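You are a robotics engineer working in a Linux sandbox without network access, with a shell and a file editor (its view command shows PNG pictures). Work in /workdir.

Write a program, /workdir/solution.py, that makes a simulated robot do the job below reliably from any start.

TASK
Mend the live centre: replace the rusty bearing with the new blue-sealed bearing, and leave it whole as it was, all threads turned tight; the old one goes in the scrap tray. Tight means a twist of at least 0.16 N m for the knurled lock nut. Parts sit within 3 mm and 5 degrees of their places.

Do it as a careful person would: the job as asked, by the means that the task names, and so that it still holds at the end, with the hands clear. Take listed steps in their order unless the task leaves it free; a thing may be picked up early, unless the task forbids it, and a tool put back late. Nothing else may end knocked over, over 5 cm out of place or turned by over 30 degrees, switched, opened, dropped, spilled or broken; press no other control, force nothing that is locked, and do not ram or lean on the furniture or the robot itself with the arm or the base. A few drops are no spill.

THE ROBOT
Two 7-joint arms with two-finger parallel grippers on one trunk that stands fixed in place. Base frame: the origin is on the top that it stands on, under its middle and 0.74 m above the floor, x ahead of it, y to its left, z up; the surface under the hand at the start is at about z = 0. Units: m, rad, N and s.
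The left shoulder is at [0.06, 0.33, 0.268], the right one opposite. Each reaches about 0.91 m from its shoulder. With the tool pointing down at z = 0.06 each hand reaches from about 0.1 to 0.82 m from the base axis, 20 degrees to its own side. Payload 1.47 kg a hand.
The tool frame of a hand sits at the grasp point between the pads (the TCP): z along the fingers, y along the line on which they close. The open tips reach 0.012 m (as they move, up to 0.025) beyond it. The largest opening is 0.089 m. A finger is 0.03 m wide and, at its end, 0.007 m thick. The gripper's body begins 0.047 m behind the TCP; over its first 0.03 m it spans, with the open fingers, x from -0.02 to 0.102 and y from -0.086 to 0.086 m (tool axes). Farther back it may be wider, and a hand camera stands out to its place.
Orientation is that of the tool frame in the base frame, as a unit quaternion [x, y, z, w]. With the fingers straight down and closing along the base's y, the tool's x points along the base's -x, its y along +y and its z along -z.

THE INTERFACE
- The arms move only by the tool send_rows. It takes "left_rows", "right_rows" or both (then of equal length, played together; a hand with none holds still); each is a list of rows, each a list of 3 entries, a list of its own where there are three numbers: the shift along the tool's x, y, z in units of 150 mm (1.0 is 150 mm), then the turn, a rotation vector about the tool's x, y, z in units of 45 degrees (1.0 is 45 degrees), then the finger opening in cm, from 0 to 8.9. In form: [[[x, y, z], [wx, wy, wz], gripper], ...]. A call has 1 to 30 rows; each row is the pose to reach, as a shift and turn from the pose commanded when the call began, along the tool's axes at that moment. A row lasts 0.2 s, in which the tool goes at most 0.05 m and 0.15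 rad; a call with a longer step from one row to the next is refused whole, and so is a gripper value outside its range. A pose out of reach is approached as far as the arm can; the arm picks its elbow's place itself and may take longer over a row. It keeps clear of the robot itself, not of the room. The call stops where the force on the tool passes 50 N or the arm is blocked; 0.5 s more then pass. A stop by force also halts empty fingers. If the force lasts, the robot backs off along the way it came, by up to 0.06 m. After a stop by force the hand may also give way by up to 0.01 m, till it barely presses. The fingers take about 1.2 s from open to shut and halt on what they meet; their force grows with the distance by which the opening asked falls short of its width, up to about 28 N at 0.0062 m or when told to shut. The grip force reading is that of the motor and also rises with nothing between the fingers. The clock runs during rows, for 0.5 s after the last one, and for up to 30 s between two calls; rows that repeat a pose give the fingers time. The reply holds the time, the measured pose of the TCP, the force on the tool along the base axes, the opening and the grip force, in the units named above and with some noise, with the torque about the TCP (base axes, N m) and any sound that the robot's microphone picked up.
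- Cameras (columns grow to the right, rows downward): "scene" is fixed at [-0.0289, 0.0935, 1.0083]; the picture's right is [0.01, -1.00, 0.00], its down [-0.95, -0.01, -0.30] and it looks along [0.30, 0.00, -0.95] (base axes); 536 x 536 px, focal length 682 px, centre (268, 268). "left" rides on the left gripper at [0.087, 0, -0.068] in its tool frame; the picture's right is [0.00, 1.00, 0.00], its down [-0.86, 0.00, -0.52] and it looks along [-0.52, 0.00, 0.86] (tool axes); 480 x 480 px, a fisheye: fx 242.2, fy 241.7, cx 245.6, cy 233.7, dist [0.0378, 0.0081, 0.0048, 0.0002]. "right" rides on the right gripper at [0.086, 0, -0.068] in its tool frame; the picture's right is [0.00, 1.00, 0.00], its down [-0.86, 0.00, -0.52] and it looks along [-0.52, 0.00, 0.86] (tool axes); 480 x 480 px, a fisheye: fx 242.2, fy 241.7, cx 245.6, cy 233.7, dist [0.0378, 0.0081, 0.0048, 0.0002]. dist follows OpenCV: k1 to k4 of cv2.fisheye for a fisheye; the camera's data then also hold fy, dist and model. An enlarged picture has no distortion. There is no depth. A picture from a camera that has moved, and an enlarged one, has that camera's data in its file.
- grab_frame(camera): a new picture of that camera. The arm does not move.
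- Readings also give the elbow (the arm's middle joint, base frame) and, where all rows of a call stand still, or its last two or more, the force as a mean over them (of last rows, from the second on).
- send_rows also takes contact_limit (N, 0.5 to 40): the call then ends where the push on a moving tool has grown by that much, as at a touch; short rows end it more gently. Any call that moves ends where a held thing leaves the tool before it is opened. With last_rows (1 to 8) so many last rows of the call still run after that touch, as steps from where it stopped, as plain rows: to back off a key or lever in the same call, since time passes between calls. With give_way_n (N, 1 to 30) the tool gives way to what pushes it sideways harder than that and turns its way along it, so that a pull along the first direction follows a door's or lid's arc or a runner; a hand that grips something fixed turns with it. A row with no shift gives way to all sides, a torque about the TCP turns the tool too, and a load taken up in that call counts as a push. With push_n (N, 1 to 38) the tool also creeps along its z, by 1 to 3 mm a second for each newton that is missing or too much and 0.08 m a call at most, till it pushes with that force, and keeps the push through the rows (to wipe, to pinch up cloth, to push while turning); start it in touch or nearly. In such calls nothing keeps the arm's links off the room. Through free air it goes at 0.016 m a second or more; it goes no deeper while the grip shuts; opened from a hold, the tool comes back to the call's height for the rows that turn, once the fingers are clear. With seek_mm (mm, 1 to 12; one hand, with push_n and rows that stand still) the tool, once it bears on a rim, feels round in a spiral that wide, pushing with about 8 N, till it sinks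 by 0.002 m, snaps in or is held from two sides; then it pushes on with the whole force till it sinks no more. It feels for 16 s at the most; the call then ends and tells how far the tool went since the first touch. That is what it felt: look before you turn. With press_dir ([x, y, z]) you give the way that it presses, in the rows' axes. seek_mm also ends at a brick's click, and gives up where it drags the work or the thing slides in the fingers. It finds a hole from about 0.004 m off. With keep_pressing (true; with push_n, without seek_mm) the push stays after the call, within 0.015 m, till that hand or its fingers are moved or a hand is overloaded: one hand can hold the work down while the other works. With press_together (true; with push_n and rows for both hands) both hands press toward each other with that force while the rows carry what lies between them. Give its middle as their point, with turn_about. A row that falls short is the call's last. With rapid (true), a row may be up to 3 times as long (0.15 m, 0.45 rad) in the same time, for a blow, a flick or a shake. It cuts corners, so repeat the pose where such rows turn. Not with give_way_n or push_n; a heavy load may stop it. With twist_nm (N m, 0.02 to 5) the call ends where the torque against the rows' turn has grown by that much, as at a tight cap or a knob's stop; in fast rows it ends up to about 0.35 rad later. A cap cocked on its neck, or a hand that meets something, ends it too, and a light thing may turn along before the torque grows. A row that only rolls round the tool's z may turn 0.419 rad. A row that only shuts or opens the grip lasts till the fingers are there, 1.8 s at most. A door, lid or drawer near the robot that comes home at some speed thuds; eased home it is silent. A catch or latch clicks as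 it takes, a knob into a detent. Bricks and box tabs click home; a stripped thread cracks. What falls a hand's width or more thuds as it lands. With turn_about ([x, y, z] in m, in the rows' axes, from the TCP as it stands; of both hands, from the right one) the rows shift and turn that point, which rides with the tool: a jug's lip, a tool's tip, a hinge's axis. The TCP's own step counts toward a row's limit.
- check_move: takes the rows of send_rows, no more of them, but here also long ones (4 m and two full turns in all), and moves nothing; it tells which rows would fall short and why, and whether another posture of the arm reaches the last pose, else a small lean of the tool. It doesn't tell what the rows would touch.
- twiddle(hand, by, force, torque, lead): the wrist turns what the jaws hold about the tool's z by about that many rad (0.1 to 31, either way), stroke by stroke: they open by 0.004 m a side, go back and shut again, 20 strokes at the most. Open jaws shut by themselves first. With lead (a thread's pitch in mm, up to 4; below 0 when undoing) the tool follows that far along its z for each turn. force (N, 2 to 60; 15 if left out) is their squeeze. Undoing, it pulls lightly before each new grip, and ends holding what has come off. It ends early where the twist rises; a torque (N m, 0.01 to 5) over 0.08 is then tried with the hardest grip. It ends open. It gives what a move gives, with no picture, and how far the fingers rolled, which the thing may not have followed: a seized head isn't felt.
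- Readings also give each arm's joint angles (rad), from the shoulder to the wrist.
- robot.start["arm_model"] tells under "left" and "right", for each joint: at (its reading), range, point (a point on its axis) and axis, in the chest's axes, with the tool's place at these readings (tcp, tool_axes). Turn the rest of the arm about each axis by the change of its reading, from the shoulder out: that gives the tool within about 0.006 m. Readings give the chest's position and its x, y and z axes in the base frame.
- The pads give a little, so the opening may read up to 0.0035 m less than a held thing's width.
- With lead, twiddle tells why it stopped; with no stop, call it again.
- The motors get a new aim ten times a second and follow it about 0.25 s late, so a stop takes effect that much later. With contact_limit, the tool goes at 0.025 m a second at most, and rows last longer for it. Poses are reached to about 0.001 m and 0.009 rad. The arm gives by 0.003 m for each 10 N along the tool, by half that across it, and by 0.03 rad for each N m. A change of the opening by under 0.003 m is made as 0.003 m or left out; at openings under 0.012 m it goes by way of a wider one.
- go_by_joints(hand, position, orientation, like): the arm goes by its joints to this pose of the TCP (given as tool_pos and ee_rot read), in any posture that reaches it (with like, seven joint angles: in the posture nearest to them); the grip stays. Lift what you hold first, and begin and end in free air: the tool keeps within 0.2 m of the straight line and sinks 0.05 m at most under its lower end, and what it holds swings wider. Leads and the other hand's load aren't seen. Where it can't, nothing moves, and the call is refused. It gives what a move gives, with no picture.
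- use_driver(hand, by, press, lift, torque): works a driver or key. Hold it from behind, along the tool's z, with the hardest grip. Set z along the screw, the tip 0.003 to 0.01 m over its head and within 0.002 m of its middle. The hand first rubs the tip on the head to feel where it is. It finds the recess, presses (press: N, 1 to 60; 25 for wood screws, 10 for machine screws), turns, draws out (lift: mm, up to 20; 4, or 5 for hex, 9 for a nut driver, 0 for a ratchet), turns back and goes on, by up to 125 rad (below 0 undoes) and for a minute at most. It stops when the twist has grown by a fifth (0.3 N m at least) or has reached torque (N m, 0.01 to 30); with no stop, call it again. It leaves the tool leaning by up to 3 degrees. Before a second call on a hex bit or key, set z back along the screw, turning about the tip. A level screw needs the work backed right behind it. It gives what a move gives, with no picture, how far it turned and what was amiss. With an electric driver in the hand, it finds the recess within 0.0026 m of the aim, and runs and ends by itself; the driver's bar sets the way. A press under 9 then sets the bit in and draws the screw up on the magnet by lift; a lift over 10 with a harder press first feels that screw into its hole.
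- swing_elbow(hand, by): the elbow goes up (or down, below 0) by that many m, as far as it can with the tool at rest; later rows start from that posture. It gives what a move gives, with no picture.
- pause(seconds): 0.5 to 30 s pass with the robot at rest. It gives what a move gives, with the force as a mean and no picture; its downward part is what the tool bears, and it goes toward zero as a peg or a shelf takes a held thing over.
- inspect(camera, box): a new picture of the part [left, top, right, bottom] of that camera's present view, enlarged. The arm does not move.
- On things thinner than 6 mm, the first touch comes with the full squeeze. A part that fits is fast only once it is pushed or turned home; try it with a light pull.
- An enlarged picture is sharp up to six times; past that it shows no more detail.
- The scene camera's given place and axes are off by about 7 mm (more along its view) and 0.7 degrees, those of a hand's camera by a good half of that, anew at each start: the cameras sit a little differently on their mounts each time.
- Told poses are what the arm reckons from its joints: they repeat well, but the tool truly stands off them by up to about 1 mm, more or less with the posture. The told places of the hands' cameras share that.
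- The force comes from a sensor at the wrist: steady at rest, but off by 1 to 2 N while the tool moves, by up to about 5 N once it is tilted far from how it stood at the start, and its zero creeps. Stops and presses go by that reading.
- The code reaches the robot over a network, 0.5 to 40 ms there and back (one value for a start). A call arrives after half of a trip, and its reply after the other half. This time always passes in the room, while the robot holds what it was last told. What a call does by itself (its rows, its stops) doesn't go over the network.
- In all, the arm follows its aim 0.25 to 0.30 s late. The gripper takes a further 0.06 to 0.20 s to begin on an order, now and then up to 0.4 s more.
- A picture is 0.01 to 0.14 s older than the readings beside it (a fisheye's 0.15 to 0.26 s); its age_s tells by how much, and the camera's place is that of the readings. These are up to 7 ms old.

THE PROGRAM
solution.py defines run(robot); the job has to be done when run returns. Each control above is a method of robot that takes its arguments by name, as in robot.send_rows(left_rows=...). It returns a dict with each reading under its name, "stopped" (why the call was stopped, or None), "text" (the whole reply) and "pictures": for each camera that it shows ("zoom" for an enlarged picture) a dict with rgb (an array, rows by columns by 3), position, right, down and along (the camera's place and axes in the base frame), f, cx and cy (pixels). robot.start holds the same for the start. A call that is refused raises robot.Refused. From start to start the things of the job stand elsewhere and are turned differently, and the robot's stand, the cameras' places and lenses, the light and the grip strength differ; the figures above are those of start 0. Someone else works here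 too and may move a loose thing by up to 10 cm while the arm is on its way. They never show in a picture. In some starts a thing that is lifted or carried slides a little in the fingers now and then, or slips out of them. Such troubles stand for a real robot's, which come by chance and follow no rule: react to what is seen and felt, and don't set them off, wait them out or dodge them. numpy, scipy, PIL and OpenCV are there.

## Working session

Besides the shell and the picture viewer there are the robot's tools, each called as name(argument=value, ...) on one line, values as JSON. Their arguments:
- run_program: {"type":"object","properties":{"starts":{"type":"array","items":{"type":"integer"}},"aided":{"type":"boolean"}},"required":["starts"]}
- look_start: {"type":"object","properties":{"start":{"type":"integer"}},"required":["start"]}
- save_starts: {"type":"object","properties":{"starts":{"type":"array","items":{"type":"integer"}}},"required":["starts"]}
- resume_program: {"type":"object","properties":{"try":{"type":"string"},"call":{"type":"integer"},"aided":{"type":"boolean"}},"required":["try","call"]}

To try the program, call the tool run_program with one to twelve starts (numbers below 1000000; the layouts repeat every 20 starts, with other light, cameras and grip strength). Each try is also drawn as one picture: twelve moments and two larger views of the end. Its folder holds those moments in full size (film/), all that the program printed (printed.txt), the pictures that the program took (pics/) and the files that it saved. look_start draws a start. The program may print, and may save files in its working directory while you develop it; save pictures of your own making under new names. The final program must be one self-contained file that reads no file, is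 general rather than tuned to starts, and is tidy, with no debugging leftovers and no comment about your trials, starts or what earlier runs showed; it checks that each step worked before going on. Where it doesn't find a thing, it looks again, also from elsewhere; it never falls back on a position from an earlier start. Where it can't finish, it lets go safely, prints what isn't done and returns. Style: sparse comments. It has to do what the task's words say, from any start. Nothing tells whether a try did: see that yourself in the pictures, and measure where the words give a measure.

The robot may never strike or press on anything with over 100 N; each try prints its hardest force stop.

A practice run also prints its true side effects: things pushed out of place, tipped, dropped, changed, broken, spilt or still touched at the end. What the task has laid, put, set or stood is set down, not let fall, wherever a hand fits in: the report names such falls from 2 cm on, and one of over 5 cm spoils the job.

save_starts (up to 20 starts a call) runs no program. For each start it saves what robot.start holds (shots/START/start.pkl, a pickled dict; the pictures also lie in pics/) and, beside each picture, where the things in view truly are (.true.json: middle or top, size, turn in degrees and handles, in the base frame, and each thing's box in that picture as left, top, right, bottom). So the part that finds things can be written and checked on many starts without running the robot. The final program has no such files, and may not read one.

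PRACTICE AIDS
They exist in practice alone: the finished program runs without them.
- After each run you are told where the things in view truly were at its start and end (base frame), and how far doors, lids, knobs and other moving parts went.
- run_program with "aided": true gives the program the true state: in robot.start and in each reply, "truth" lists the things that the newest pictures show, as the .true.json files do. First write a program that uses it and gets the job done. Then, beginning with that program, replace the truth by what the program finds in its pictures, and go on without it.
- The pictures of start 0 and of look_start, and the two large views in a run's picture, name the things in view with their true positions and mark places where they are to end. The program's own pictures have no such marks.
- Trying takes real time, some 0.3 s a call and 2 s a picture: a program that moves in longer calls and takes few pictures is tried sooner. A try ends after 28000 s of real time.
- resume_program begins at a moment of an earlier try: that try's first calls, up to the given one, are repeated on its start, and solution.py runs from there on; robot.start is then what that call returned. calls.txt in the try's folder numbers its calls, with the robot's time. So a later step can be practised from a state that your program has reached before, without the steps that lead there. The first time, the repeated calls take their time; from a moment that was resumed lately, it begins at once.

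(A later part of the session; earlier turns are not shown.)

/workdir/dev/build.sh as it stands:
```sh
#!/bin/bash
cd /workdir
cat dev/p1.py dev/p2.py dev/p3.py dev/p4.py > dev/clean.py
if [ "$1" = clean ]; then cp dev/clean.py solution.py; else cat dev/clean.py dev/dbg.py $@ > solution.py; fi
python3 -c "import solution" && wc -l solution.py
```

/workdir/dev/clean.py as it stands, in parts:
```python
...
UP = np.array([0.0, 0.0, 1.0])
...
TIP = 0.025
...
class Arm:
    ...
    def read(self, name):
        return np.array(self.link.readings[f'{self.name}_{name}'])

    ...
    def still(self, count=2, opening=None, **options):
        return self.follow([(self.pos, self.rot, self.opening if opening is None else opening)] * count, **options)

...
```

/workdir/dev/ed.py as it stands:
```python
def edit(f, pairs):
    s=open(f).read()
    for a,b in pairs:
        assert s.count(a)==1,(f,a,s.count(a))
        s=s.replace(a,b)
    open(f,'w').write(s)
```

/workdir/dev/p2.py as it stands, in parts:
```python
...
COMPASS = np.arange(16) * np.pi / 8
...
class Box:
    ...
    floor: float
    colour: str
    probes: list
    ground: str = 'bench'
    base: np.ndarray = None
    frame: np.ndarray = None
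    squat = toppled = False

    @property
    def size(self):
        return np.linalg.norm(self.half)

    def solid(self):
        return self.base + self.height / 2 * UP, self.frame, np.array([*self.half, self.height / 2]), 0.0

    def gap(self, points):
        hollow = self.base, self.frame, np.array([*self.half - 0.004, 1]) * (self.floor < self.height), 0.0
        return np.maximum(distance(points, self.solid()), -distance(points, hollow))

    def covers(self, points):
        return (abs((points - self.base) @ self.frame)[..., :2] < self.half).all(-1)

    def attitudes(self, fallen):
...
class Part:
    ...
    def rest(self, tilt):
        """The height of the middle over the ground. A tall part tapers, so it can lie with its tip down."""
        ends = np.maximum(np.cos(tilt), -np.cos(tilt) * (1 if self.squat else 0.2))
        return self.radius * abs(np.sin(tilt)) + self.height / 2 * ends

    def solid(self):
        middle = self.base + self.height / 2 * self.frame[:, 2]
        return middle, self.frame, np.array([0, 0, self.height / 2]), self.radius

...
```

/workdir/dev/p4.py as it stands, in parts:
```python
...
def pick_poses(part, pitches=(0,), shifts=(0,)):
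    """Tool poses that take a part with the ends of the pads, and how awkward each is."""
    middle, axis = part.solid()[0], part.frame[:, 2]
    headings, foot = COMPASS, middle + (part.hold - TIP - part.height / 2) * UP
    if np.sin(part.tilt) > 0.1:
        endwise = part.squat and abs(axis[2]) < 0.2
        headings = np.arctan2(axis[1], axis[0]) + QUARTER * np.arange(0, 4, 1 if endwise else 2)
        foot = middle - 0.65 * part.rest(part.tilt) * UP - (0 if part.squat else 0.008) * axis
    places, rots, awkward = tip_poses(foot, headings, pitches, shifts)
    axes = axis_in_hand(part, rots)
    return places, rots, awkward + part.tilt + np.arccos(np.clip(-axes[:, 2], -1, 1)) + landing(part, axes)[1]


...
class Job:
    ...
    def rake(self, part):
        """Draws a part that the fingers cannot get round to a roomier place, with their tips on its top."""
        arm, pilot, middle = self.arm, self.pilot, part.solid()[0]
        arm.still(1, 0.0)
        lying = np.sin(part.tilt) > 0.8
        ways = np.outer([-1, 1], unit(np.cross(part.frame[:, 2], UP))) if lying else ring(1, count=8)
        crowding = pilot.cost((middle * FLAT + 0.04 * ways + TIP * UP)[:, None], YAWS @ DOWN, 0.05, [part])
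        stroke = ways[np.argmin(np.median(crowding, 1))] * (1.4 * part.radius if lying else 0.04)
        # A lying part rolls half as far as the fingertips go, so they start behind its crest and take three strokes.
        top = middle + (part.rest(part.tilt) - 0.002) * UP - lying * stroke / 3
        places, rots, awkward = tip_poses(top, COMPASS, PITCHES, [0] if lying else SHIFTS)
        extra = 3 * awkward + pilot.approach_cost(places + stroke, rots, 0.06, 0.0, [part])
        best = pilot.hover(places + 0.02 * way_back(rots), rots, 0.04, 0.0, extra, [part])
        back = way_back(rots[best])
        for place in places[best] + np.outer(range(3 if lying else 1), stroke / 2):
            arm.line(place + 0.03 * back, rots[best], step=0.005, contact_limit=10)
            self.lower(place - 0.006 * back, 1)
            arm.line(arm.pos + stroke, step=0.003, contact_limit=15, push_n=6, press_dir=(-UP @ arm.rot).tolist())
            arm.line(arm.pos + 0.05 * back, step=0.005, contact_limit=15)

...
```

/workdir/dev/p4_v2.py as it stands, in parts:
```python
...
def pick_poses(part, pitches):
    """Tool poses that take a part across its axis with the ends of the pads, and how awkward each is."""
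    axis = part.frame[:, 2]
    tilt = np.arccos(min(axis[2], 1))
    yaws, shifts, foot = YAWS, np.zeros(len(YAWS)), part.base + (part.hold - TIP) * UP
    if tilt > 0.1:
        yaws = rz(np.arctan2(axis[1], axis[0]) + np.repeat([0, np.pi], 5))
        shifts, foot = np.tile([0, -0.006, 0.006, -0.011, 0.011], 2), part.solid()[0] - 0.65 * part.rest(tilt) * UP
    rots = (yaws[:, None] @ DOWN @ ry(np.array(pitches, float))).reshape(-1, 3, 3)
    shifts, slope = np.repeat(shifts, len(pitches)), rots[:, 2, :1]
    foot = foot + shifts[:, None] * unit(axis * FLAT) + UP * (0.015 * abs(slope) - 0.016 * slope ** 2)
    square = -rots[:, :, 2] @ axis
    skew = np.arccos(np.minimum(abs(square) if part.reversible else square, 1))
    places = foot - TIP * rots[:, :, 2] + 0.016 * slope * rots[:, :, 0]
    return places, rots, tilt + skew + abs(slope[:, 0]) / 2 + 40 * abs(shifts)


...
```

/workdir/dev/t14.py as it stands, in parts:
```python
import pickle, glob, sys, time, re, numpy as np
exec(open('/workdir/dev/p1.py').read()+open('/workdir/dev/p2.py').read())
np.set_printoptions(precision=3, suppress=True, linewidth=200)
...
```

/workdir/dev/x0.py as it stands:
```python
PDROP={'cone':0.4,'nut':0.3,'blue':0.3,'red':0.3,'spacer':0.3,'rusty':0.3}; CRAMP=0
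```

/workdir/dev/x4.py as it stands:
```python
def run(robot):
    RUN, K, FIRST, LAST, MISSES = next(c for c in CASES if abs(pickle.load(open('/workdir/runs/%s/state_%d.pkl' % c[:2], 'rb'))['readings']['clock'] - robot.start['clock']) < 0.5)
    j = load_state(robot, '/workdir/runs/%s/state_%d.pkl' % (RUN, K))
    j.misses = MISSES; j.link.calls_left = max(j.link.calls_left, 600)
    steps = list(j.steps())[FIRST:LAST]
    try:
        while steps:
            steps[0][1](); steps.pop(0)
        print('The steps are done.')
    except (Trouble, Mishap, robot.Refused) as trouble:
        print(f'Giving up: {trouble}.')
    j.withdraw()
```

```bash
cd /workdir; python3 - <<'E'
exec(open('dev/ed.py').read())
edit('dev/p4.py',[('''        arm, pilot, middle = self.arm, self.pilot, part.solid()[0]
        arm.still(1, 0.0)
        lying''','''        arm, pilot, middle = self.arm, self.pilot, part.waist
        arm.still(1, 0.0)
        lying'''),
('''        foot = middle - 0.65 * part.rest(part.tilt) * UP - (0 if part.squat else 0.008) * axis
''','''        foot = part.waist - 0.65 * part.rest(part.tilt) * UP
'''),
('''    middle, axis = part.solid()[0], part.frame[:, 2]
    headings, foot = COMPASS, middle + (part.hold - TIP - part.height / 2) * UP
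''','''    axis = part.frame[:, 2]
    headings, foot = COMPASS, part.solid()[0] + (part.hold - TIP - part.height / 2) * UP
''')])
edit('dev/p2.py',[('''    @property
    def shoulder(self):''','''    @property
    def waist(self):
        """Where to touch it when it lies: in the middle, or a little farther from the taper of a tall one."""
        return self.solid()[0] - (0 if self.squat else 0.008) * self.frame[:, 2]

    @property
    def shoulder(self):''')])
E
grep -n "def shoulder" dev/p?.py; cat dev/seed.sh; sed -n 416,420p runs/046_start333/calls.txt; dev/seed.sh "CASES=[('046_start333',418,10,11,2)]" dev/x4.py
```

```text
dev/p2.py:117:    def shoulder(self):
#!/bin/bash
cd /workdir; echo "$1" > dev/x0.py; dev/build.sh dev/x0.py ${2:-dev/x1.py}
416 702.0 s go_by_joints
417 702.2 s grab_frame
418 702.3 s inspect
419 710.0 s send_rows
420 711.7 s send_rows
1537 solution.py
```

resume_program(try="runs/046_start333", call=418, aided=true)

```text
start 333: the program ran to its end; ended at 887 s after 86 calls; force stops 0; side effects: none; picture: runs/047_start333/film.png
truly, at the start (base frame, m): blue-sealed bearing middle [0.335, 0.047, 0.006], turned -162.0 degrees; cone head middle [0.26, 0.16, 0.076], turned -90.0 degrees; centre scrap top [0.26, -0.14, 0.004], turned -90.0 degrees; leaflet middle [0.554, 0.171, 0.133], turned -99.0 degrees; scrap tray middle [0.26, -0.14, 0.014], turned -90.0 degrees
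truly, at the end (base frame, m): blue-sealed bearing middle [0.26, 0.16, 0.042], turned -140.0 degrees; brass spacer middle [0.26, 0.16, 0.057], turned -68.0 degrees; red-sealed bearing middle [0.26, 0.16, 0.072], turned -68.0 degrees; cone head middle [0.259, 0.161, 0.076], turned 79.0 degrees; knurled lock nut middle [0.26, 0.16, 0.084], turned -10.0 degrees; rusty bearing middle [0.261, -0.139, 0.01], turned -118.0 degrees; centre scrap top [0.26, -0.14, 0.004], turned -90.0 degrees; leaflet middle [0.562, 0.17, 0.133], turned -99.0 degrees; scrap tray middle [0.26, -0.14, 0.014], turned -90.0 degrees; leaflet middle [0.539, -0.53, 0.133], turned -90.0 degrees
The steps are done.
```

```bash
cd /workdir; cut -c1-220 runs/047_start333/log.txt | grep -v "go_b" | head -70
```

```text
>> fit_on cone head t=702 #418
>> pick_up cone head t=702 #418
>> rake cone head t=702 #418
      #419 703.5 send1 p=[0.349, 0.1749, 0.3304] yaw=-151 tilt=0.2 F=[0.0, 0.3, -0.5] Tz=-0.010 w=0.0000  
   hover left [0.4236 0.2825 0.1378] strain 3.12 q [-0.079 -0.372 -0.016  2.864  1.539  0.616 -2.206]
      #422 708.5 send8 p=[0.4389, 0.2665, 0.1075] yaw=-45 tilt=48.8 F=[0.0, 0.4, -0.3] Tz=-0.040 w=0.0000 {'contact_limit': 10} 
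      #423 712.2 send16 p=[0.4567, 0.2508, 0.0779] yaw=-45 tilt=48.8 F=[-0.3, 0.4, 0.5] Tz=-0.050 w=0.0000 {'contact_limit': 5} stopped in row 16 (left hand): the force on the tool changed
      #424 715.4 send13 p=[0.4211, 0.2521, 0.0777] yaw=-45 tilt=48.8 F=[-0.7, 4.5, 6.1] Tz=0.000 w=0.0000 {'contact_limit': 15, 'push_n': 6} 
      #425 718.5 send13 p=[0.3935, 0.2767, 0.1251] yaw=-45 tilt=48.8 F=[-0.2, 0.7, -0.5] Tz=-0.050 w=0.0000 {'contact_limit': 15} 
      #426 720.7 send8 p=[0.4201, 0.2645, 0.1049] yaw=-45 tilt=48.8 F=[-0.3, 0.8, -0.4] Tz=-0.040 w=0.0000 {'contact_limit': 10} 
      #427 724.4 send16 p=[0.4387, 0.2458, 0.0695] yaw=-45 tilt=48.8 F=[-0.3, 0.7, -0.2] Tz=-0.020 w=0.0000 {'contact_limit': 5} 
      #428 727.6 send13 p=[0.4061, 0.2459, 0.055] yaw=-45 tilt=49.0 F=[4.2, 1.4, 7.0] Tz=-0.030 w=0.0000 {'contact_limit': 15, 'push_n': 6} 
      #429 730.8 send13 p=[0.3761, 0.2726, 0.101] yaw=-45 tilt=48.6 F=[0.0, 0.7, -0.3] Tz=-0.060 w=0.0000 {'contact_limit': 15} 
      #430 732.5 send6 p=[0.403, 0.266, 0.1075] yaw=-45 tilt=48.7 F=[-0.2, 0.5, -0.4] Tz=-0.030 w=0.0000 {'contact_limit': 10} 
      #431 736.3 send16 p=[0.4231, 0.247, 0.0718] yaw=-45 tilt=48.6 F=[-0.2, 0.5, -0.3] Tz=-0.020 w=0.0000 {'contact_limit': 5} 
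      #432 739.4 send13 p=[0.3863, 0.2471, 0.0497] yaw=-45 tilt=48.7 F=[0.3, 0.7, -0.1] Tz=-0.030 w=0.0000 {'contact_limit': 15, 'push_n': 6} 
      #433 743.8 send13 p=[0.3597, 0.2735, 0.0998] yaw=-45 tilt=48.7 F=[-0.4, 0.4, -0.6] Tz=0.000 w=0.0000 {'contact_limit': 15} 
>> hunt cone head t=744 #433
   search cone head 4 views 0.55 23.3s [('0.97', ([0.349 , 0.2414, 0.026 ]), ([-0.2 , -0.98,  0.  ])), ('0.83', ([0.361 , 0.2774, 0.026 ]), ([-0.2 , -0.98,  0.  ])), ('0.58', ([0.4557, 0.0268, 0.027 ]), ([-0.85,  0.17, -
   search cone head 4 views 0.18 2.7s [('0.96', ([0.351 , 0.2434, 0.026 ]), ([-0.2 , -0.98,  0.  ])), ('0.59', ([0.359 , 0.2754, 0.026 ]), ([-0.2 , -0.98,  0.  ])), ('0.27', ([0.499 , 0.1554, 0.026 ]), ([1., 0., 0.])), (
   search cone head 5 views 0.05153882032022075 3.1s [('0.95', ([0.35  , 0.2429, 0.026 ]), ([-0.2 , -0.98,  0.  ])), ('0.41', ([0.3585, 0.2764, 0.026 ]), ([-0.2 , -0.98,  0.  ]))]
   examine cone head True [0.349  0.2414 0.026 ] est [0.3587 0.2865 0.026 ] true [0.35, 0.242, 0.026] tilt 90 z [-0.011, 0.062] @798 err [-0.   0.9  0. ] [-0.1951 -0.9808  0.    ]
      #464 803.1 send1 p=[0.3053, 0.2421, 0.2196] yaw=-180 tilt=0.3 F=[0.1, 0.4, -0.5] Tz=-0.010 w=0.0699  
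   hover left [0.339  0.1875 0.1503] strain 0.00 q [ 0.735 -0.187  0.042  2.503 -0.48   1.192 -0.73 ]
      #467 813.0 send30 p=[0.3469, 0.2276, 0.0719] yaw=-101 tilt=31.4 F=[-0.1, 0.6, -0.4] Tz=-0.030 w=0.0699 {'contact_limit': 5} 
      #468 816.1 send13 p=[0.3502, 0.2457, 0.0384] yaw=-101 tilt=31.4 F=[0.1, 0.6, -0.3] Tz=0.000 w=0.0699 {'contact_limit': 5} 
      #469 818.2 send2 p=[0.3503, 0.2452, 0.0387] yaw=-101 tilt=31.4 F=[0.1, 0.2, -0.1] Tz=-0.010 w=0.0507  
      #470 820.6 send9 p=[0.3386, 0.1878, 0.1501] yaw=-101 tilt=31.4 F=[0.1, 0.6, -6.6] Tz=-0.010 w=0.0507  
>> put_by cone head t=821 #470
>> park cone head t=821 #470
   hover left [0.2674 0.4396 0.1544] strain 0.06 q [-1.258 -0.386 -0.058  2.859  0.822  1.407 -2.56 ]
   PEEK  cone head true-expected (tool axes, mm) [ 1.8 -0.  -0.4] tilt 1 z [0.114, 0.203] @825
      #474 830.6 send23 p=[0.3195, 0.3877, 0.0669] yaw=-46 tilt=58.3 F=[-0.2, 0.4, -6.6] Tz=-0.020 w=0.0507 {'contact_limit': 10} 
      #475 834.0 send15 p=[0.3361, 0.371, 0.0409] yaw=-45 tilt=58.6 F=[-0.2, -0.1, -4.3] Tz=-0.050 w=0.0507 {'contact_limit': 4} stopped in row 14 (left hand): the force on the tool changed
      #476 835.4 send2 p=[0.3361, 0.371, 0.0409] yaw=-45 tilt=58.6 F=[-0.2, 0.6, -0.3] Tz=-0.040 w=0.0655  
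      #477 838.1 send11 p=[0.2629, 0.4438, 0.1624] yaw=-45 tilt=58.5 F=[-0.3, 0.6, -0.5] Tz=-0.020 w=0.0655  
>> pick_up cone head t=838 #477
      #478 839.1 send1 p=[0.263, 0.4438, 0.1623] yaw=-45 tilt=58.5 F=[-0.4, 0.5, -0.5] Tz=-0.010 w=0.0696  
   hover left [0.3436 0.3635 0.162 ] strain 0.00 q [-0.079 -0.574 -0.037  2.759 -0.028  0.955 -2.847]
   score cone head ['0.95']
   score cone head ['0.98']
   share 0.83
   confirm cone head True est [0.3451 0.3625 0.    ] true [0.346, 0.362, 0.044] tilt 0 z [0.0, 0.089] @842 err [-0.9  0.5  0.5]
      #483 843.3 send1 p=[0.3454, 0.3623, 0.1619] yaw=-158 tilt=0.2 F=[-0.3, 0.5, -0.4] Tz=0.000 w=0.0696  
   hover left [0.3451 0.3625 0.162 ] strain 0.00 q [-0.077 -0.569 -0.033  2.756 -0.024  0.953 -2.841]
      #485 849.9 send30 p=[0.345, 0.3629, 0.0733] yaw=-158 tilt=0.0 F=[-0.2, 0.4, -0.1] Tz=0.000 w=0.0696 {'contact_limit': 5} 
      #486 852.0 send8 p=[0.3454, 0.3626, 0.0496] yaw=-158 tilt=0.1 F=[-0.1, 0.5, -0.1] Tz=0.000 w=0.0696 {'contact_limit': 5} 
      #487 853.6 send2 p=[0.345, 0.3627, 0.0498] yaw=-158 tilt=0.1 F=[-0.7, 0.2, 0.7] Tz=-0.010 w=0.0507  
>> centre cone head t=854 #487
      #488 855.6 send5 p=[0.3446, 0.3628, 0.0493] yaw=-67 tilt=0.2 F=[0.0, 0.2, -0.3] Tz=0.000 w=0.0636  
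      #489 857.1 send2 p=[0.3453, 0.3626, 0.0495] yaw=-68 tilt=0.2 F=[-0.4, 0.2, -0.2] Tz=0.000 w=0.0507  
      #490 859.3 send8 p=[0.3445, 0.3623, 0.1621] yaw=-68 tilt=0.2 F=[-0.2, 0.5, -6.2] Tz=0.000 w=0.0507  
   hover left [0.2595 0.16   0.162 ] strain 0.00 q [ 0.702 -0.681  0.005  2.824  0.003  1.    -0.473]
   PEEK  cone head true-expected (tool axes, mm) [ 0.4 -0.6 -1.3] tilt 0 z [0.112, 0.201] @861
      #494 868.1 send30 p=[0.2592, 0.1603, 0.1028] yaw=-68 tilt=0.2 F=[-0.1, 0.6, -6.1] Tz=0.000 w=0.0507 {'contact_limit': 8} 
      #495 871.5 send12 p=[0.2589, 0.1605, 0.0818] yaw=-68 tilt=0.2 F=[0.9, -0.5, -5.8] Tz=0.000 w=0.0507 {'contact_limit': 8} stopped in row 12 (left hand): the force on the tool changed
      #496 872.9 send2 p=[0.2593, 0.1602, 0.082] yaw=-68 tilt=0.2 F=[0.0, 0.2, -0.4] Tz=0.000 w=0.0655  
      #497 874.7 send6 p=[0.2594, 0.16, 0.1709] yaw=-68 tilt=0.1 F=[-0.4, 0.5, -0.3] Tz=-0.010 w=0.0655  
      #498 875.8 send3 p=[0.2595, 0.1605, 0.2146] yaw=-68 tilt=0.2 F=[-0.1, 0.3, -0.2] Tz=0.000 w=0.0655  
      #499 877.2 send1 p=[0.2595, 0.1606, 0.2144] yaw=-67 tilt=0.2 F=[-0.1, 0.5, -0.5] Tz=0.000 w=0.0241  
      #500 878.0 send1 p=[0.2595, 0.1606, 0.2144] yaw=-67 tilt=0.2 F=[-0.1, 0.3, -0.5] Tz=0.000 w=0.0241  
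   hover left [0.2594 0.1602 0.2142] strain 0.00 q [ 0.691 -0.747  0.012  2.705  0.007  1.183 -0.48 ]
      #502 884.3 send29 p=[0.2594, 0.1604, 0.133] yaw=-67 tilt=0.1 F=[-0.9, 0.3, 0.0] Tz=0.000 w=0.0244 {'contact_limit': 5} stopped in row 29 (left hand): the force on the tool changed
      #503 886.1 send6 p=[0.2592, 0.1608, 0.2147] yaw=-67 tilt=0.2 F=[0.0, 0.1, -0.6] Tz=0.000 w=0.0241  
   felt cone head True -0.7 mm over its seat
The steps are done.
      #504 886.8 send1 p=[0.2589, 0.1608, 0.2205] yaw=-67 tilt=0.2 F=[-0.2, 0.3, -0.4] Tz=0.000 w=0.0241  
```

```bash
cd /workdir; cat dev/x5.py; dev/seed.sh "PDROP={'cone':0.65,'nut':0.1,'blue':0.1,'red':0.1,'spacer':0.15,'rusty':0.1}; CRAMP=0" dev/x5.py
```

```text
# ======== practice only: lets parts fall on the way, to exercise the recovery
import os
_rng = np.random.default_rng(int.from_bytes(os.urandom(4), 'little'))
_ARMED, _COUNT = [False], {}
_fetch2 = Job.fetch
def _armfetch(self, part):
    _fetch2(self, part)
    _COUNT[part] = _COUNT.get(part, 0)
    _ARMED[0] = _rng.random() < PDROP.get(_key(part.name), 0.5) and _COUNT[part] < 2
Job.fetch = _armfetch
_swing = Arm.swing
def _dropswing(self, pos, rot):
    far = np.linalg.norm((pos - self.pos)[:2])
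    if self.held and _ARMED[0] and far > 0.03:
        _ARMED[0] = False; _COUNT[self.held] += 1
        count = int(np.linalg.norm(pos - self.pos) / 0.025) + 1
        way = Rotation.from_matrix(rot @ self.rot.T).as_rotvec()
        way *= min(1, 0.12 * count / (np.linalg.norm(way) + 1e-9)) * _rng.uniform()
        k = _rng.integers(count + 1)
        poses = [(self.pos + min(1, (i + 1) / count) * (pos - self.pos), turn(min(1, (i + 1) / count) * way) @ self.rot, 0.0 if i < k else 2 * self.held.radius + 0.003) for i in range(min(k + 2, 30))]
        print('The test lets the', self.held.name, 'fall at', k, 'of', count, poses[-1][0].round(3))
        self.follow(poses)
        self.still(3, 0.0)
    return _swing(self, pos, rot)
Arm.swing = _dropswing
_hunt2 = Job.hunt
def _saidhunt(self, thing):
    _hunt2(self, thing)
    t = TRUE.get(_key(thing.name))
    print('The hunt ends: %s at %s tilt %.0f true %s' % (thing.name, thing.solid()[0].round(3), np.degrees(np.arccos(min(1, thing.frame[2, 2]))), t and (t['centre'], t['tilt'])))
Job.hunt = _saidhunt
_htp = Job.hover_to_pick
def _cramped(self, part):
    place, roomy = _htp(self, part)
    return place, roomy and (part.sided or not CRAMP)
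Job.hover_to_pick = _cramped
1562 solution.py
```

run_program(starts=[340,341,342,343,344,346,347,348,349,351], aided=true)

```text
start 340: the program ran to its end; ended at 801 s after 448 calls; force stops 0; side effects: none; picture: runs/048_start340/film.png
truly, at the start (base frame, m): blue-sealed bearing middle [0.338, 0.219, 0.006], turned 20.0 degrees; cone head middle [0.26, 0.16, 0.076], turned -90.0 degrees; centre scrap top [0.26, -0.14, 0.004], turned -90.0 degrees; leaflet middle [0.524, 0.22, 0.133], turned -93.0 degrees; scrap tray middle [0.26, -0.14, 0.014], turned -90.0 degrees
truly, at the end (base frame, m): blue-sealed bearing middle [0.26, 0.16, 0.042], turned -3.0 degrees; brass spacer middle [0.26, 0.16, 0.057], turned -157.0 degrees; red-sealed bearing middle [0.26, 0.16, 0.072], turned -116.0 degrees; cone head middle [0.26, 0.16, 0.076], turned -101.0 degrees; knurled lock nut middle [0.26, 0.16, 0.084], turned 52.0 degrees; rusty bearing middle [0.262, -0.142, 0.01], turned -158.0 degrees; centre scrap top [0.262, -0.141, 0.004], turned -91.0 degrees; leaflet middle [0.524, 0.22, 0.133], turned -93.0 degrees; scrap tray middle [0.262, -0.141, 0.014], turned -91.0 degrees
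The test lets the cone head fall at 1 of 7 [0.205 0.117 0.162]
Trying again: the cone head has slipped out.
The hunt ends: cone head at [0.168 0.128 0.026] tilt 90 true ([0.166, 0.128, 0.026], 90)
The test lets the cone head fall at 3 of 4 [0.216 0.061 0.163]
Trying again: the cone head has slipped out.
The hunt ends: cone head at [ 0.182 -0.065  0.026] tilt 90 true ([0.187, -0.064, 0.026], 90)
The lock nut has taken 0.42 N m.
The live centre is mended.

start 341: the program ran to its end; ended at 993 s after 583 calls; force stops 0; side effects: none; picture: runs/048_start341/film.png
truly, at the start (base frame, m): blue-sealed bearing middle [0.122, 0.196, 0.006], turned -32.0 degrees; cone head middle [0.26, 0.16, 0.076], turned -90.0 degrees; centre scrap top [0.26, -0.14, 0.004], turned -90.0 degrees; leaflet middle [0.501, 0.111, 0.133], turned -85.0 degrees; scrap tray middle [0.26, -0.14, 0.014], turned -90.0 degrees
truly, at the end (base frame, m): blue-sealed bearing middle [0.26, 0.16, 0.042], turned 12.0 degrees; brass spacer middle [0.26, 0.16, 0.057], turned 44.0 degrees; cone head middle [0.26, 0.159, 0.076], turned 75.0 degrees; rusty bearing middle [0.261, -0.141, 0.01], turned -23.0 degrees; centre scrap top [0.26, -0.14, 0.004], turned -90.0 degrees; leaflet middle [0.509, 0.112, 0.133], turned -84.0 degrees; scrap tray middle [0.26, -0.14, 0.014], turned -90.0 degrees
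The test lets the spacer fall at 8 of 9 [ 0.176 -0.043  0.141]
Trying again: the spacer has slipped out.
The hunt ends: spacer at [ 0.179 -0.038  0.009] tilt 0 true ([0.179, -0.038, 0.009], 0)
The test lets the spacer fall at 10 of 11 [ 0.401 -0.182  0.141]
Trying again: the spacer has slipped out.
The hunt ends: spacer at [ 0.38  -0.106  0.015] tilt 90 true ([0.379, -0.107, 0.015], 90)
The lock nut has taken 0.45 N m.
The test lets the cone head fall at 1 of 7 [0.188 0.105 0.162]
Trying again: the cone head has slipped out.
The hunt ends: cone head at [0.367 0.025 0.026] tilt 90 true ([0.365, 0.025, 0.026], 90)
The test lets the cone head fall at 4 of 4 [0.189 0.067 0.166]
Trying again: the cone head has slipped out.
The hunt ends: cone head at [0.274 0.02  0.044] tilt 0 true ([0.273, 0.019, 0.044], 0)
The live centre is mended.

start 342: the program ran to its end; ended at 1895 s after 1179 calls; force stops 0; side effects: none; picture: runs/048_start342/film.png
truly, at the start (base frame, m): blue-sealed bearing middle [0.15, 0.621, 0.006], turned 136.0 degrees; cone head middle [0.21, 0.51, 0.076], turned -90.0 degrees; centre scrap top [0.21, 0.21, 0.004], turned -90.0 degrees; blue valve middle [0.22, 0.04, 0.038], turned -90.0 degrees; red valve middle [0.22, -0.02, 0.038], turned -90.0 degrees; yellow valve middle [0.22, -0.08, 0.038], turned -90.0 degrees; valve block middle [0.22, -0.02, 0.008], turned -90.0 degrees; leaflet middle [0.489, -0.18, 0.133], turned -90.0 degrees; scrap tray middle [0.21, 0.21, 0.014], turned -90.0 degrees
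truly, at the end (base frame, m): blue-sealed bearing middle [0.21, 0.51, 0.042], turned 90.0 degrees; brass spacer middle [0.21, 0.51, 0.057], turned -115.0 degrees; red-sealed bearing middle [0.21, 0.51, 0.072], turned -70.0 degrees; cone head middle [0.211, 0.51, 0.076], turned -27.0 degrees; knurled lock nut middle [0.21, 0.51, 0.084], turned -21.0 degrees; rusty bearing middle [0.212, 0.208, 0.01], turned 31.0 degrees; centre scrap top [0.21, 0.21, 0.004], turned -90.0 degrees; leaflet middle [0.427, 0.386, 0.133], turned -98.0 degrees; scrap tray middle [0.21, 0.21, 0.014], turned -90.0 degrees
The test lets the cone head fall at 2 of 9 [0.224 0.606 0.162]
Trying again: the cone head has slipped out.
The hunt ends: cone head at [0.217 0.632 0.027] tilt 120 true ([0.218, 0.635, 0.027], 120)
Trying again: the rusty bearing has slipped out.
The hunt ends: rusty bearing at [0.282 0.329 0.006] tilt 0 true ([0.282, 0.33, 0.006], 0)
Trying again: the fingers have not closed on the rusty bearing as they should.
The hunt ends: rusty bearing at [0.289 0.315 0.006] tilt 0 true ([0.289, 0.315, 0.006], 0)
Trying again: the fingers have not closed on the rusty bearing as they should.
The hunt ends: rusty bearing at [0.295 0.301 0.006] tilt 0 true ([0.295, 0.3, 0.006], 0)
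The hunt ends: rusty bearing at [0.281 0.337 0.006] tilt 0 true ([0.28, 0.338, 0.006], 0)
Trying again: the fingers have not closed on the rusty bearing as they should.
The hunt ends: rusty bearing at [0.289 0.325 0.006] tilt 0 true ([0.288, 0.325, 0.006], 0)
The test lets the red bearing fall at 7 of 8 [0.212 0.51  0.138]
Trying again: the red bearing has slipped out.
The test lets the lock nut fall at 0 of 7 [0.256 0.615 0.14 ]
Trying again: the lock nut has slipped out.
The hunt ends: lock nut at [0.266 0.634 0.006] tilt 0 true ([0.265, 0.634, 0.007], 180)
Trying again: the lock nut has slipped out.
Trying again: the lock nut has slipped out.
Trying again: the lock nut has slipped out.
Trying again: the lock nut has slipped out.
Trying again: the lock nut has slipped out.
Trying again: the lock nut has slipped out.
Trying again: the lock nut has slipped out.
Trying again: the lock nut has slipped out.
The test lets the lock nut fall at 3 of 6 [0.17 0.61 0.14]
Trying again: the lock nut has slipped out.
The hunt ends: lock nut at [0.347 0.768 0.015] tilt 90 true ([0.346, 0.769, 0.015], 90)
The lock nut has taken 0.45 N m.
The live centre is mended.

start 343: the program ran to its end; ended at 791 s after 436 calls; force stops 0; side effects: none; picture: runs/048_start343/film.png
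truly, at the start (base frame, m): blue-sealed bearing middle [0.393, 0.158, 0.006], turned -57.0 degrees; cone head middle [0.26, 0.16, 0.076], turned -90.0 degrees; centre scrap top [0.26, -0.14, 0.004], turned -90.0 degrees; leaflet middle [0.581, 0.134, 0.133], turned -90.0 degrees; scrap tray middle [0.26, -0.14, 0.014], turned -90.0 degrees
truly, at the end (base frame, m): blue-sealed bearing middle [0.26, 0.16, 0.042], turned -57.0 degrees; brass spacer middle [0.26, 0.16, 0.057], turned -103.0 degrees; red-sealed bearing middle [0.26, 0.16, 0.072], turned -113.0 degrees; cone head middle [0.261, 0.159, 0.076], turned -144.0 degrees; knurled lock nut middle [0.26, 0.16, 0.084], turned -27.0 degrees; rusty bearing middle [0.262, -0.14, 0.01], turned 157.0 degrees; centre scrap top [0.26, -0.14, 0.004], turned -90.0 degrees; leaflet middle [0.581, 0.134, 0.133], turned -90.0 degrees; scrap tray middle [0.26, -0.14, 0.014], turned -90.0 degrees; leaflet middle [0.539, -0.53, 0.133], turned -90.0 degrees
The test lets the cone head fall at 6 of 9 [0.335 0.34  0.162]
Trying again: the cone head has slipped out.
The hunt ends: cone head at [0.326 0.314 0.044] tilt 0 true ([0.325, 0.313, 0.044], 0)
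The test lets the cone head fall at 3 of 3 [0.345 0.363 0.162]
Trying again: the cone head has slipped out.
The hunt ends: cone head at [0.322 0.311 0.026] tilt 90 true ([0.321, 0.31, 0.026], 90)
The lock nut has taken 0.37 N m.
The live centre is mended.

start 344: the program ran to its end; ended at 957 s after 558 calls; force stops 0; side effects: centre scrap was pushed out of place; picture: runs/048_start344/film.png
truly, at the start (base frame, m): blue-sealed bearing middle [0.187, 0.207, 0.006], turned 82.0 degrees; cone head middle [0.26, 0.16, 0.076], turned -90.0 degrees; centre scrap top [0.26, -0.14, 0.004], turned -90.0 degrees; leaflet middle [0.547, 0.143, 0.133], turned -83.0 degrees; scrap tray middle [0.26, -0.14, 0.014], turned -90.0 degrees
truly, at the end (base frame, m): blue-sealed bearing middle [0.26, 0.16, 0.042], turned 80.0 degrees; cone head middle [0.26, 0.16, 0.076], turned 146.0 degrees; leaflet middle [0.547, 0.143, 0.133], turned -83.0 degrees; scrap tray middle [0.31, -0.219, 0.014], turned -87.0 degrees
The test lets the cone head fall at 6 of 7 [0.112 0.099 0.162]
Trying again: the cone head has slipped out.
The hunt ends: cone head at [ 0.225 -0.085  0.03 ] tilt 90 true ([0.226, -0.083, 0.026], 90)
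The test lets the cone head fall at 1 of 3 [0.188 0.067 0.171]
Trying again: the cone head has slipped out.
The hunt ends: cone head at [0.09  0.159 0.026] tilt 90 true ([0.088, 0.158, 0.026], 90)
The hunt ends: scrap tray at [ 0.309 -0.218  0.014] tilt 0 true ([0.31, -0.219, 0.014], 0)
Trying again: the fingers have not closed on the spacer as they should.
The hunt ends: spacer at [ 0.305 -0.033  0.009] tilt 0 true ([0.305, -0.033, 0.009], 0)
The lock nut has taken 0.41 N m.
The live centre is mended.

start 346: the program ran to its end; ended at 1085 s after 675 calls; force stops 0; side effects: none; picture: runs/048_start346/film.png
truly, at the start (base frame, m): blue-sealed bearing middle [0.3, 0.215, 0.006], turned 130.0 degrees; cone head middle [0.21, 0.01, 0.076], turned -90.0 degrees; centre scrap top [0.21, -0.29, 0.004], turned -90.0 degrees; leaflet middle [0.532, 0.034, 0.133], turned -97.0 degrees; scrap tray middle [0.21, -0.29, 0.014], turned -90.0 degrees
truly, at the end (base frame, m): blue-sealed bearing middle [0.21, 0.01, 0.042], turned 134.0 degrees; brass spacer middle [0.21, 0.01, 0.057], turned -90.0 degrees; red-sealed bearing middle [0.21, 0.01, 0.072], turned -92.0 degrees; cone head middle [0.231, 0.028, 0.103], turned 169.0 degrees; knurled lock nut middle [0.21, 0.01, 0.084], turned 14.0 degrees; rusty bearing middle [0.21, -0.285, 0.01], turned -135.0 degrees; centre scrap top [0.21, -0.284, 0.004], turned -90.0 degrees; leaflet middle [0.532, 0.034, 0.133], turned -97.0 degrees; scrap tray middle [0.21, -0.284, 0.014], turned -90.0 degrees
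The test lets the cone head fall at 15 of 15 [0.352 0.353 0.162]
Trying again: the cone head has slipped out.
The hunt ends: cone head at [0.33  0.326 0.026] tilt 90 true ([0.328, 0.326, 0.026], 90)
Trying again: the red bearing has slipped out.
The hunt ends: red bearing at [ 0.194 -0.116  0.006] tilt 0 true ([0.193, -0.116, 0.006], 0)
Trying again: the fingers have not closed on the blue bearing as they should.
The hunt ends: blue bearing at [0.362 0.205 0.006] tilt 0 true ([0.361, 0.204, 0.006], 0)
Trying again: the blue bearing has slipped out.
The hunt ends: blue bearing at [0.365 0.205 0.006] tilt 0 true ([0.364, 0.205, 0.006], 0)
The test lets the spacer fall at 1 of 6 [ 0.262 -0.029  0.141]
Trying again: the spacer has slipped out.
The hunt ends: spacer at [ 0.297 -0.055  0.009] tilt 0 true ([0.296, -0.055, 0.009], 0)
The lock nut has taken 0.40 N m.
The test lets the cone head fall at 15 of 16 [0.211 0.01  0.162]
Trying again: the cone head has slipped out.
Trying again: the fingers met something on the way to the cone head.
Trying again: the fingers met something on the way to the cone head.
Trying again: the fingers met something on the way to the cone head.
Trying again: the fingers met something on the way to the cone head.
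Trying again: the fingers met something on the way to the cone head.
Trying again: the fingers met something on the way to the cone head.
Trying again: the fingers met something on the way to the cone head.
Trying again: the fingers met something on the way to the cone head.
Trying again: the fingers met something on the way to the cone head.
Trying again: the fingers met something on the way to the cone head.
Trying again: the fingers met something on the way to the cone head.
Giving up: the cone head could not be handled. Not done: fit the cone head.

start 347: the program ran to its end; ended at 221 s after 151 calls; force stops 0; side effects: none; picture: runs/048_start347/film.png
truly, at the start (base frame, m): blue-sealed bearing middle [0.038, 0.796, 0.006], turned -71.0 degrees; cone head middle [0.21, 0.51, 0.076], turned -90.0 degrees; centre scrap top [0.21, 0.21, 0.004], turned -90.0 degrees; blue valve middle [0.22, 0.04, 0.038], turned -90.0 degrees; red valve middle [0.22, -0.02, 0.038], turned -90.0 degrees; yellow valve middle [0.22, -0.08, 0.038], turned -90.0 degrees; valve block middle [0.22, -0.02, 0.008], turned -90.0 degrees; leaflet middle [0.489, -0.18, 0.133], turned -90.0 degrees; scrap tray middle [0.21, 0.21, 0.014], turned -90.0 degrees
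truly, at the end (base frame, m): blue-sealed bearing middle [0.038, 0.796, 0.006], turned -71.0 degrees; cone head middle [0.195, 0.531, 0.104], turned -101.0 degrees; centre scrap top [0.21, 0.21, 0.004], turned -90.0 degrees; leaflet middle [0.444, 0.559, 0.133], turned -98.0 degrees; scrap tray middle [0.21, 0.21, 0.014], turned -90.0 degrees; leaflet middle [0.489, -0.18, 0.133], turned -90.0 degrees
The test lets the cone head fall at 0 of 8 [0.193 0.555 0.162]
Trying again: the cone head has slipped out.
Trying again: the fingers met something on the way to the cone head.
Trying again: the fingers met something on the way to the cone head.
Trying again: the fingers met something on the way to the cone head.
Trying again: the fingers met something on the way to the cone head.
Trying again: the fingers met something on the way to the cone head.
Trying again: the fingers met something on the way to the cone head.
Trying again: the fingers met something on the way to the cone head.
Trying again: the fingers met something on the way to the cone head.
Trying again: the fingers met something on the way to the cone head.
Trying again: the fingers met something on the way to the cone head.
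Trying again: the fingers met something on the way to the cone head.
Giving up: the cone head could not be handled. Not done: take off the cone head; take off the lock nut; take off the red bearing; take off the spacer;

start 348: the program ran to its end; ended at 1126 s after 646 calls; force stops 0; side effects: none; picture: runs/048_start348/film.png
truly, at the start (base frame, m): blue-sealed bearing middle [0.163, 0.048, 0.006], turned -150.0 degrees; cone head middle [0.21, -0.09, 0.076], turned -90.0 degrees; centre scrap top [0.21, -0.39, 0.004], turned -90.0 degrees; leaflet middle [0.475, -0.079, 0.133], turned -106.0 degrees; blue valve middle [0.22, -0.56, 0.038], turned -90.0 degrees; red valve middle [0.22, -0.62, 0.038], turned -90.0 degrees; leaflet middle [0.489, -0.78, 0.133], turned -90.0 degrees; yellow valve middle [0.22, -0.68, 0.038], turned -90.0 degrees; valve block middle [0.22, -0.62, 0.008], turned -90.0 degrees; scrap tray middle [0.21, -0.39, 0.014], turned -90.0 degrees
truly, at the end (base frame, m): blue-sealed bearing middle [0.21, -0.09, 0.042], turned -174.0 degrees; cone head middle [0.21, -0.089, 0.076], turned -11.0 degrees; rusty bearing middle [0.213, -0.39, 0.01], turned -90.0 degrees; centre scrap top [0.21, -0.39, 0.004], turned -90.0 degrees; leaflet middle [0.475, -0.079, 0.133], turned -106.0 degrees; scrap tray middle [0.21, -0.39, 0.014], turned -90.0 degrees
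The test lets the cone head fall at 0 of 8 [ 0.229 -0.046  0.162]
Trying again: the cone head has slipped out.
The test lets the spacer fall at 5 of 13 [0.232 0.075 0.141]
Trying again: the spacer has slipped out.
The hunt ends: spacer at [0.229 0.04  0.009] tilt 0 true ([0.229, 0.04, 0.009], 0)
Trying again: the fingers have not closed on the red bearing as they should.
The hunt ends: red bearing at [0.249 0.215 0.006] tilt 0 true ([0.249, 0.216, 0.006], 0)
The lock nut has taken 0.41 N m.
The test lets the cone head fall at 0 of 8 [0.265 0.041 0.162]
Trying again: the cone head has slipped out.
The hunt ends: cone head at [0.252 0.148 0.026] tilt 90 true ([0.251, 0.15, 0.026], 90)
Trying again: the cone head has slipped out.
The hunt ends: cone head at [0.234 0.208 0.026] tilt 90 true ([0.232, 0.207, 0.026], 90)
Trying again: the cone head has slipped out.
The hunt ends: cone head at [0.235 0.151 0.027] tilt 120 true ([0.236, 0.151, 0.027], 120)
The live centre is mended.

start 349: the program ran to its end; ended at 753 s after 444 calls; force stops 0; side effects: none; picture: runs/048_start349/film.png
truly, at the start (base frame, m): blue-sealed bearing middle [0.028, 0.704, 0.006], turned 102.0 degrees; cone head middle [0.21, 0.51, 0.076], turned -90.0 degrees; centre scrap top [0.21, 0.21, 0.004], turned -90.0 degrees; blue valve middle [0.22, 0.04, 0.038], turned -90.0 degrees; leaflet middle [0.489, -0.18, 0.133], turned -90.0 degrees; red valve middle [0.22, -0.02, 0.038], turned -90.0 degrees; yellow valve middle [0.22, -0.08, 0.038], turned -90.0 degrees; valve block middle [0.22, -0.02, 0.008], turned -90.0 degrees; scrap tray middle [0.21, 0.21, 0.014], turned -90.0 degrees
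truly, at the end (base frame, m): blue-sealed bearing middle [0.21, 0.51, 0.042], turned 101.0 degrees; brass spacer middle [0.21, 0.51, 0.057], turned -132.0 degrees; red-sealed bearing middle [0.21, 0.51, 0.072], turned -157.0 degrees; cone head middle [0.21, 0.51, 0.076], turned -146.0 degrees; knurled lock nut middle [0.21, 0.51, 0.084], turned -6.0 degrees; rusty bearing middle [0.211, 0.21, 0.01], turned 135.0 degrees; centre scrap top [0.21, 0.209, 0.004], turned -90.0 degrees; leaflet middle [0.382, 0.494, 0.133], turned -90.0 degrees; scrap tray middle [0.21, 0.209, 0.014], turned -90.0 degrees; leaflet middle [0.489, -0.18, 0.133], turned -90.0 degrees
The test lets the cone head fall at 10 of 11 [0.178 0.759 0.162]
Trying again: the cone head has slipped out.
The hunt ends: cone head at [0.179 0.748 0.044] tilt 0 true ([0.179, 0.747, 0.044], 0)
The test lets the spacer fall at 1 of 14 [0.182 0.577 0.141]
Trying again: the spacer has slipped out.
The hunt ends: spacer at [0.19  0.562 0.023] tilt 0 true ([0.189, 0.562, 0.023], 0)
The lock nut has taken 0.38 N m.
The live centre is mended.

start 351: the program ran to its end; ended at 800 s after 470 calls; force stops 0; side effects: none; picture: runs/048_start351/film.png
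truly, at the start (base frame, m): blue-sealed bearing middle [0.302, 0.372, 0.006], turned 137.0 degrees; cone head middle [0.26, 0.16, 0.076], turned -90.0 degrees; centre scrap top [0.26, -0.14, 0.004], turned -90.0 degrees; leaflet middle [0.513, 0.044, 0.133], turned -80.0 degrees; scrap tray middle [0.26, -0.14, 0.014], turned -90.0 degrees
truly, at the end (base frame, m): blue-sealed bearing middle [0.26, 0.16, 0.042], turned 47.0 degrees; brass spacer middle [0.26, 0.16, 0.057], turned -113.0 degrees; red-sealed bearing middle [0.26, 0.16, 0.072], turned -91.0 degrees; cone head middle [0.26, 0.159, 0.076], turned -113.0 degrees; knurled lock nut middle [0.26, 0.16, 0.084], turned -8.0 degrees; rusty bearing middle [0.26, -0.141, 0.01], turned -112.0 degrees; centre scrap top [0.26, -0.14, 0.004], turned -90.0 degrees; leaflet middle [0.513, 0.044, 0.133], turned -80.0 degrees; scrap tray middle [0.26, -0.14, 0.014], turned -90.0 degrees; leaflet middle [0.539, -0.53, 0.133], turned -90.0 degrees
The test lets the cone head fall at 12 of 12 [0.431 0.381 0.25 ]
Trying again: the cone head has slipped out.
The hunt ends: cone head at [0.432 0.384 0.044] tilt 0 true ([0.432, 0.385, 0.044], 0)
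The test lets the spacer fall at 8 of 12 [ 0.171 -0.057  0.141]
Trying again: the spacer has slipped out.
The hunt ends: spacer at [ 0.183 -0.034  0.009] tilt 0 true ([0.183, -0.033, 0.009], 0)
The test lets the spacer fall at 12 of 12 [0.26  0.159 0.141]
Trying again: the spacer has slipped out.
The lock nut has taken 0.34 N m.
The live centre is mended.
```

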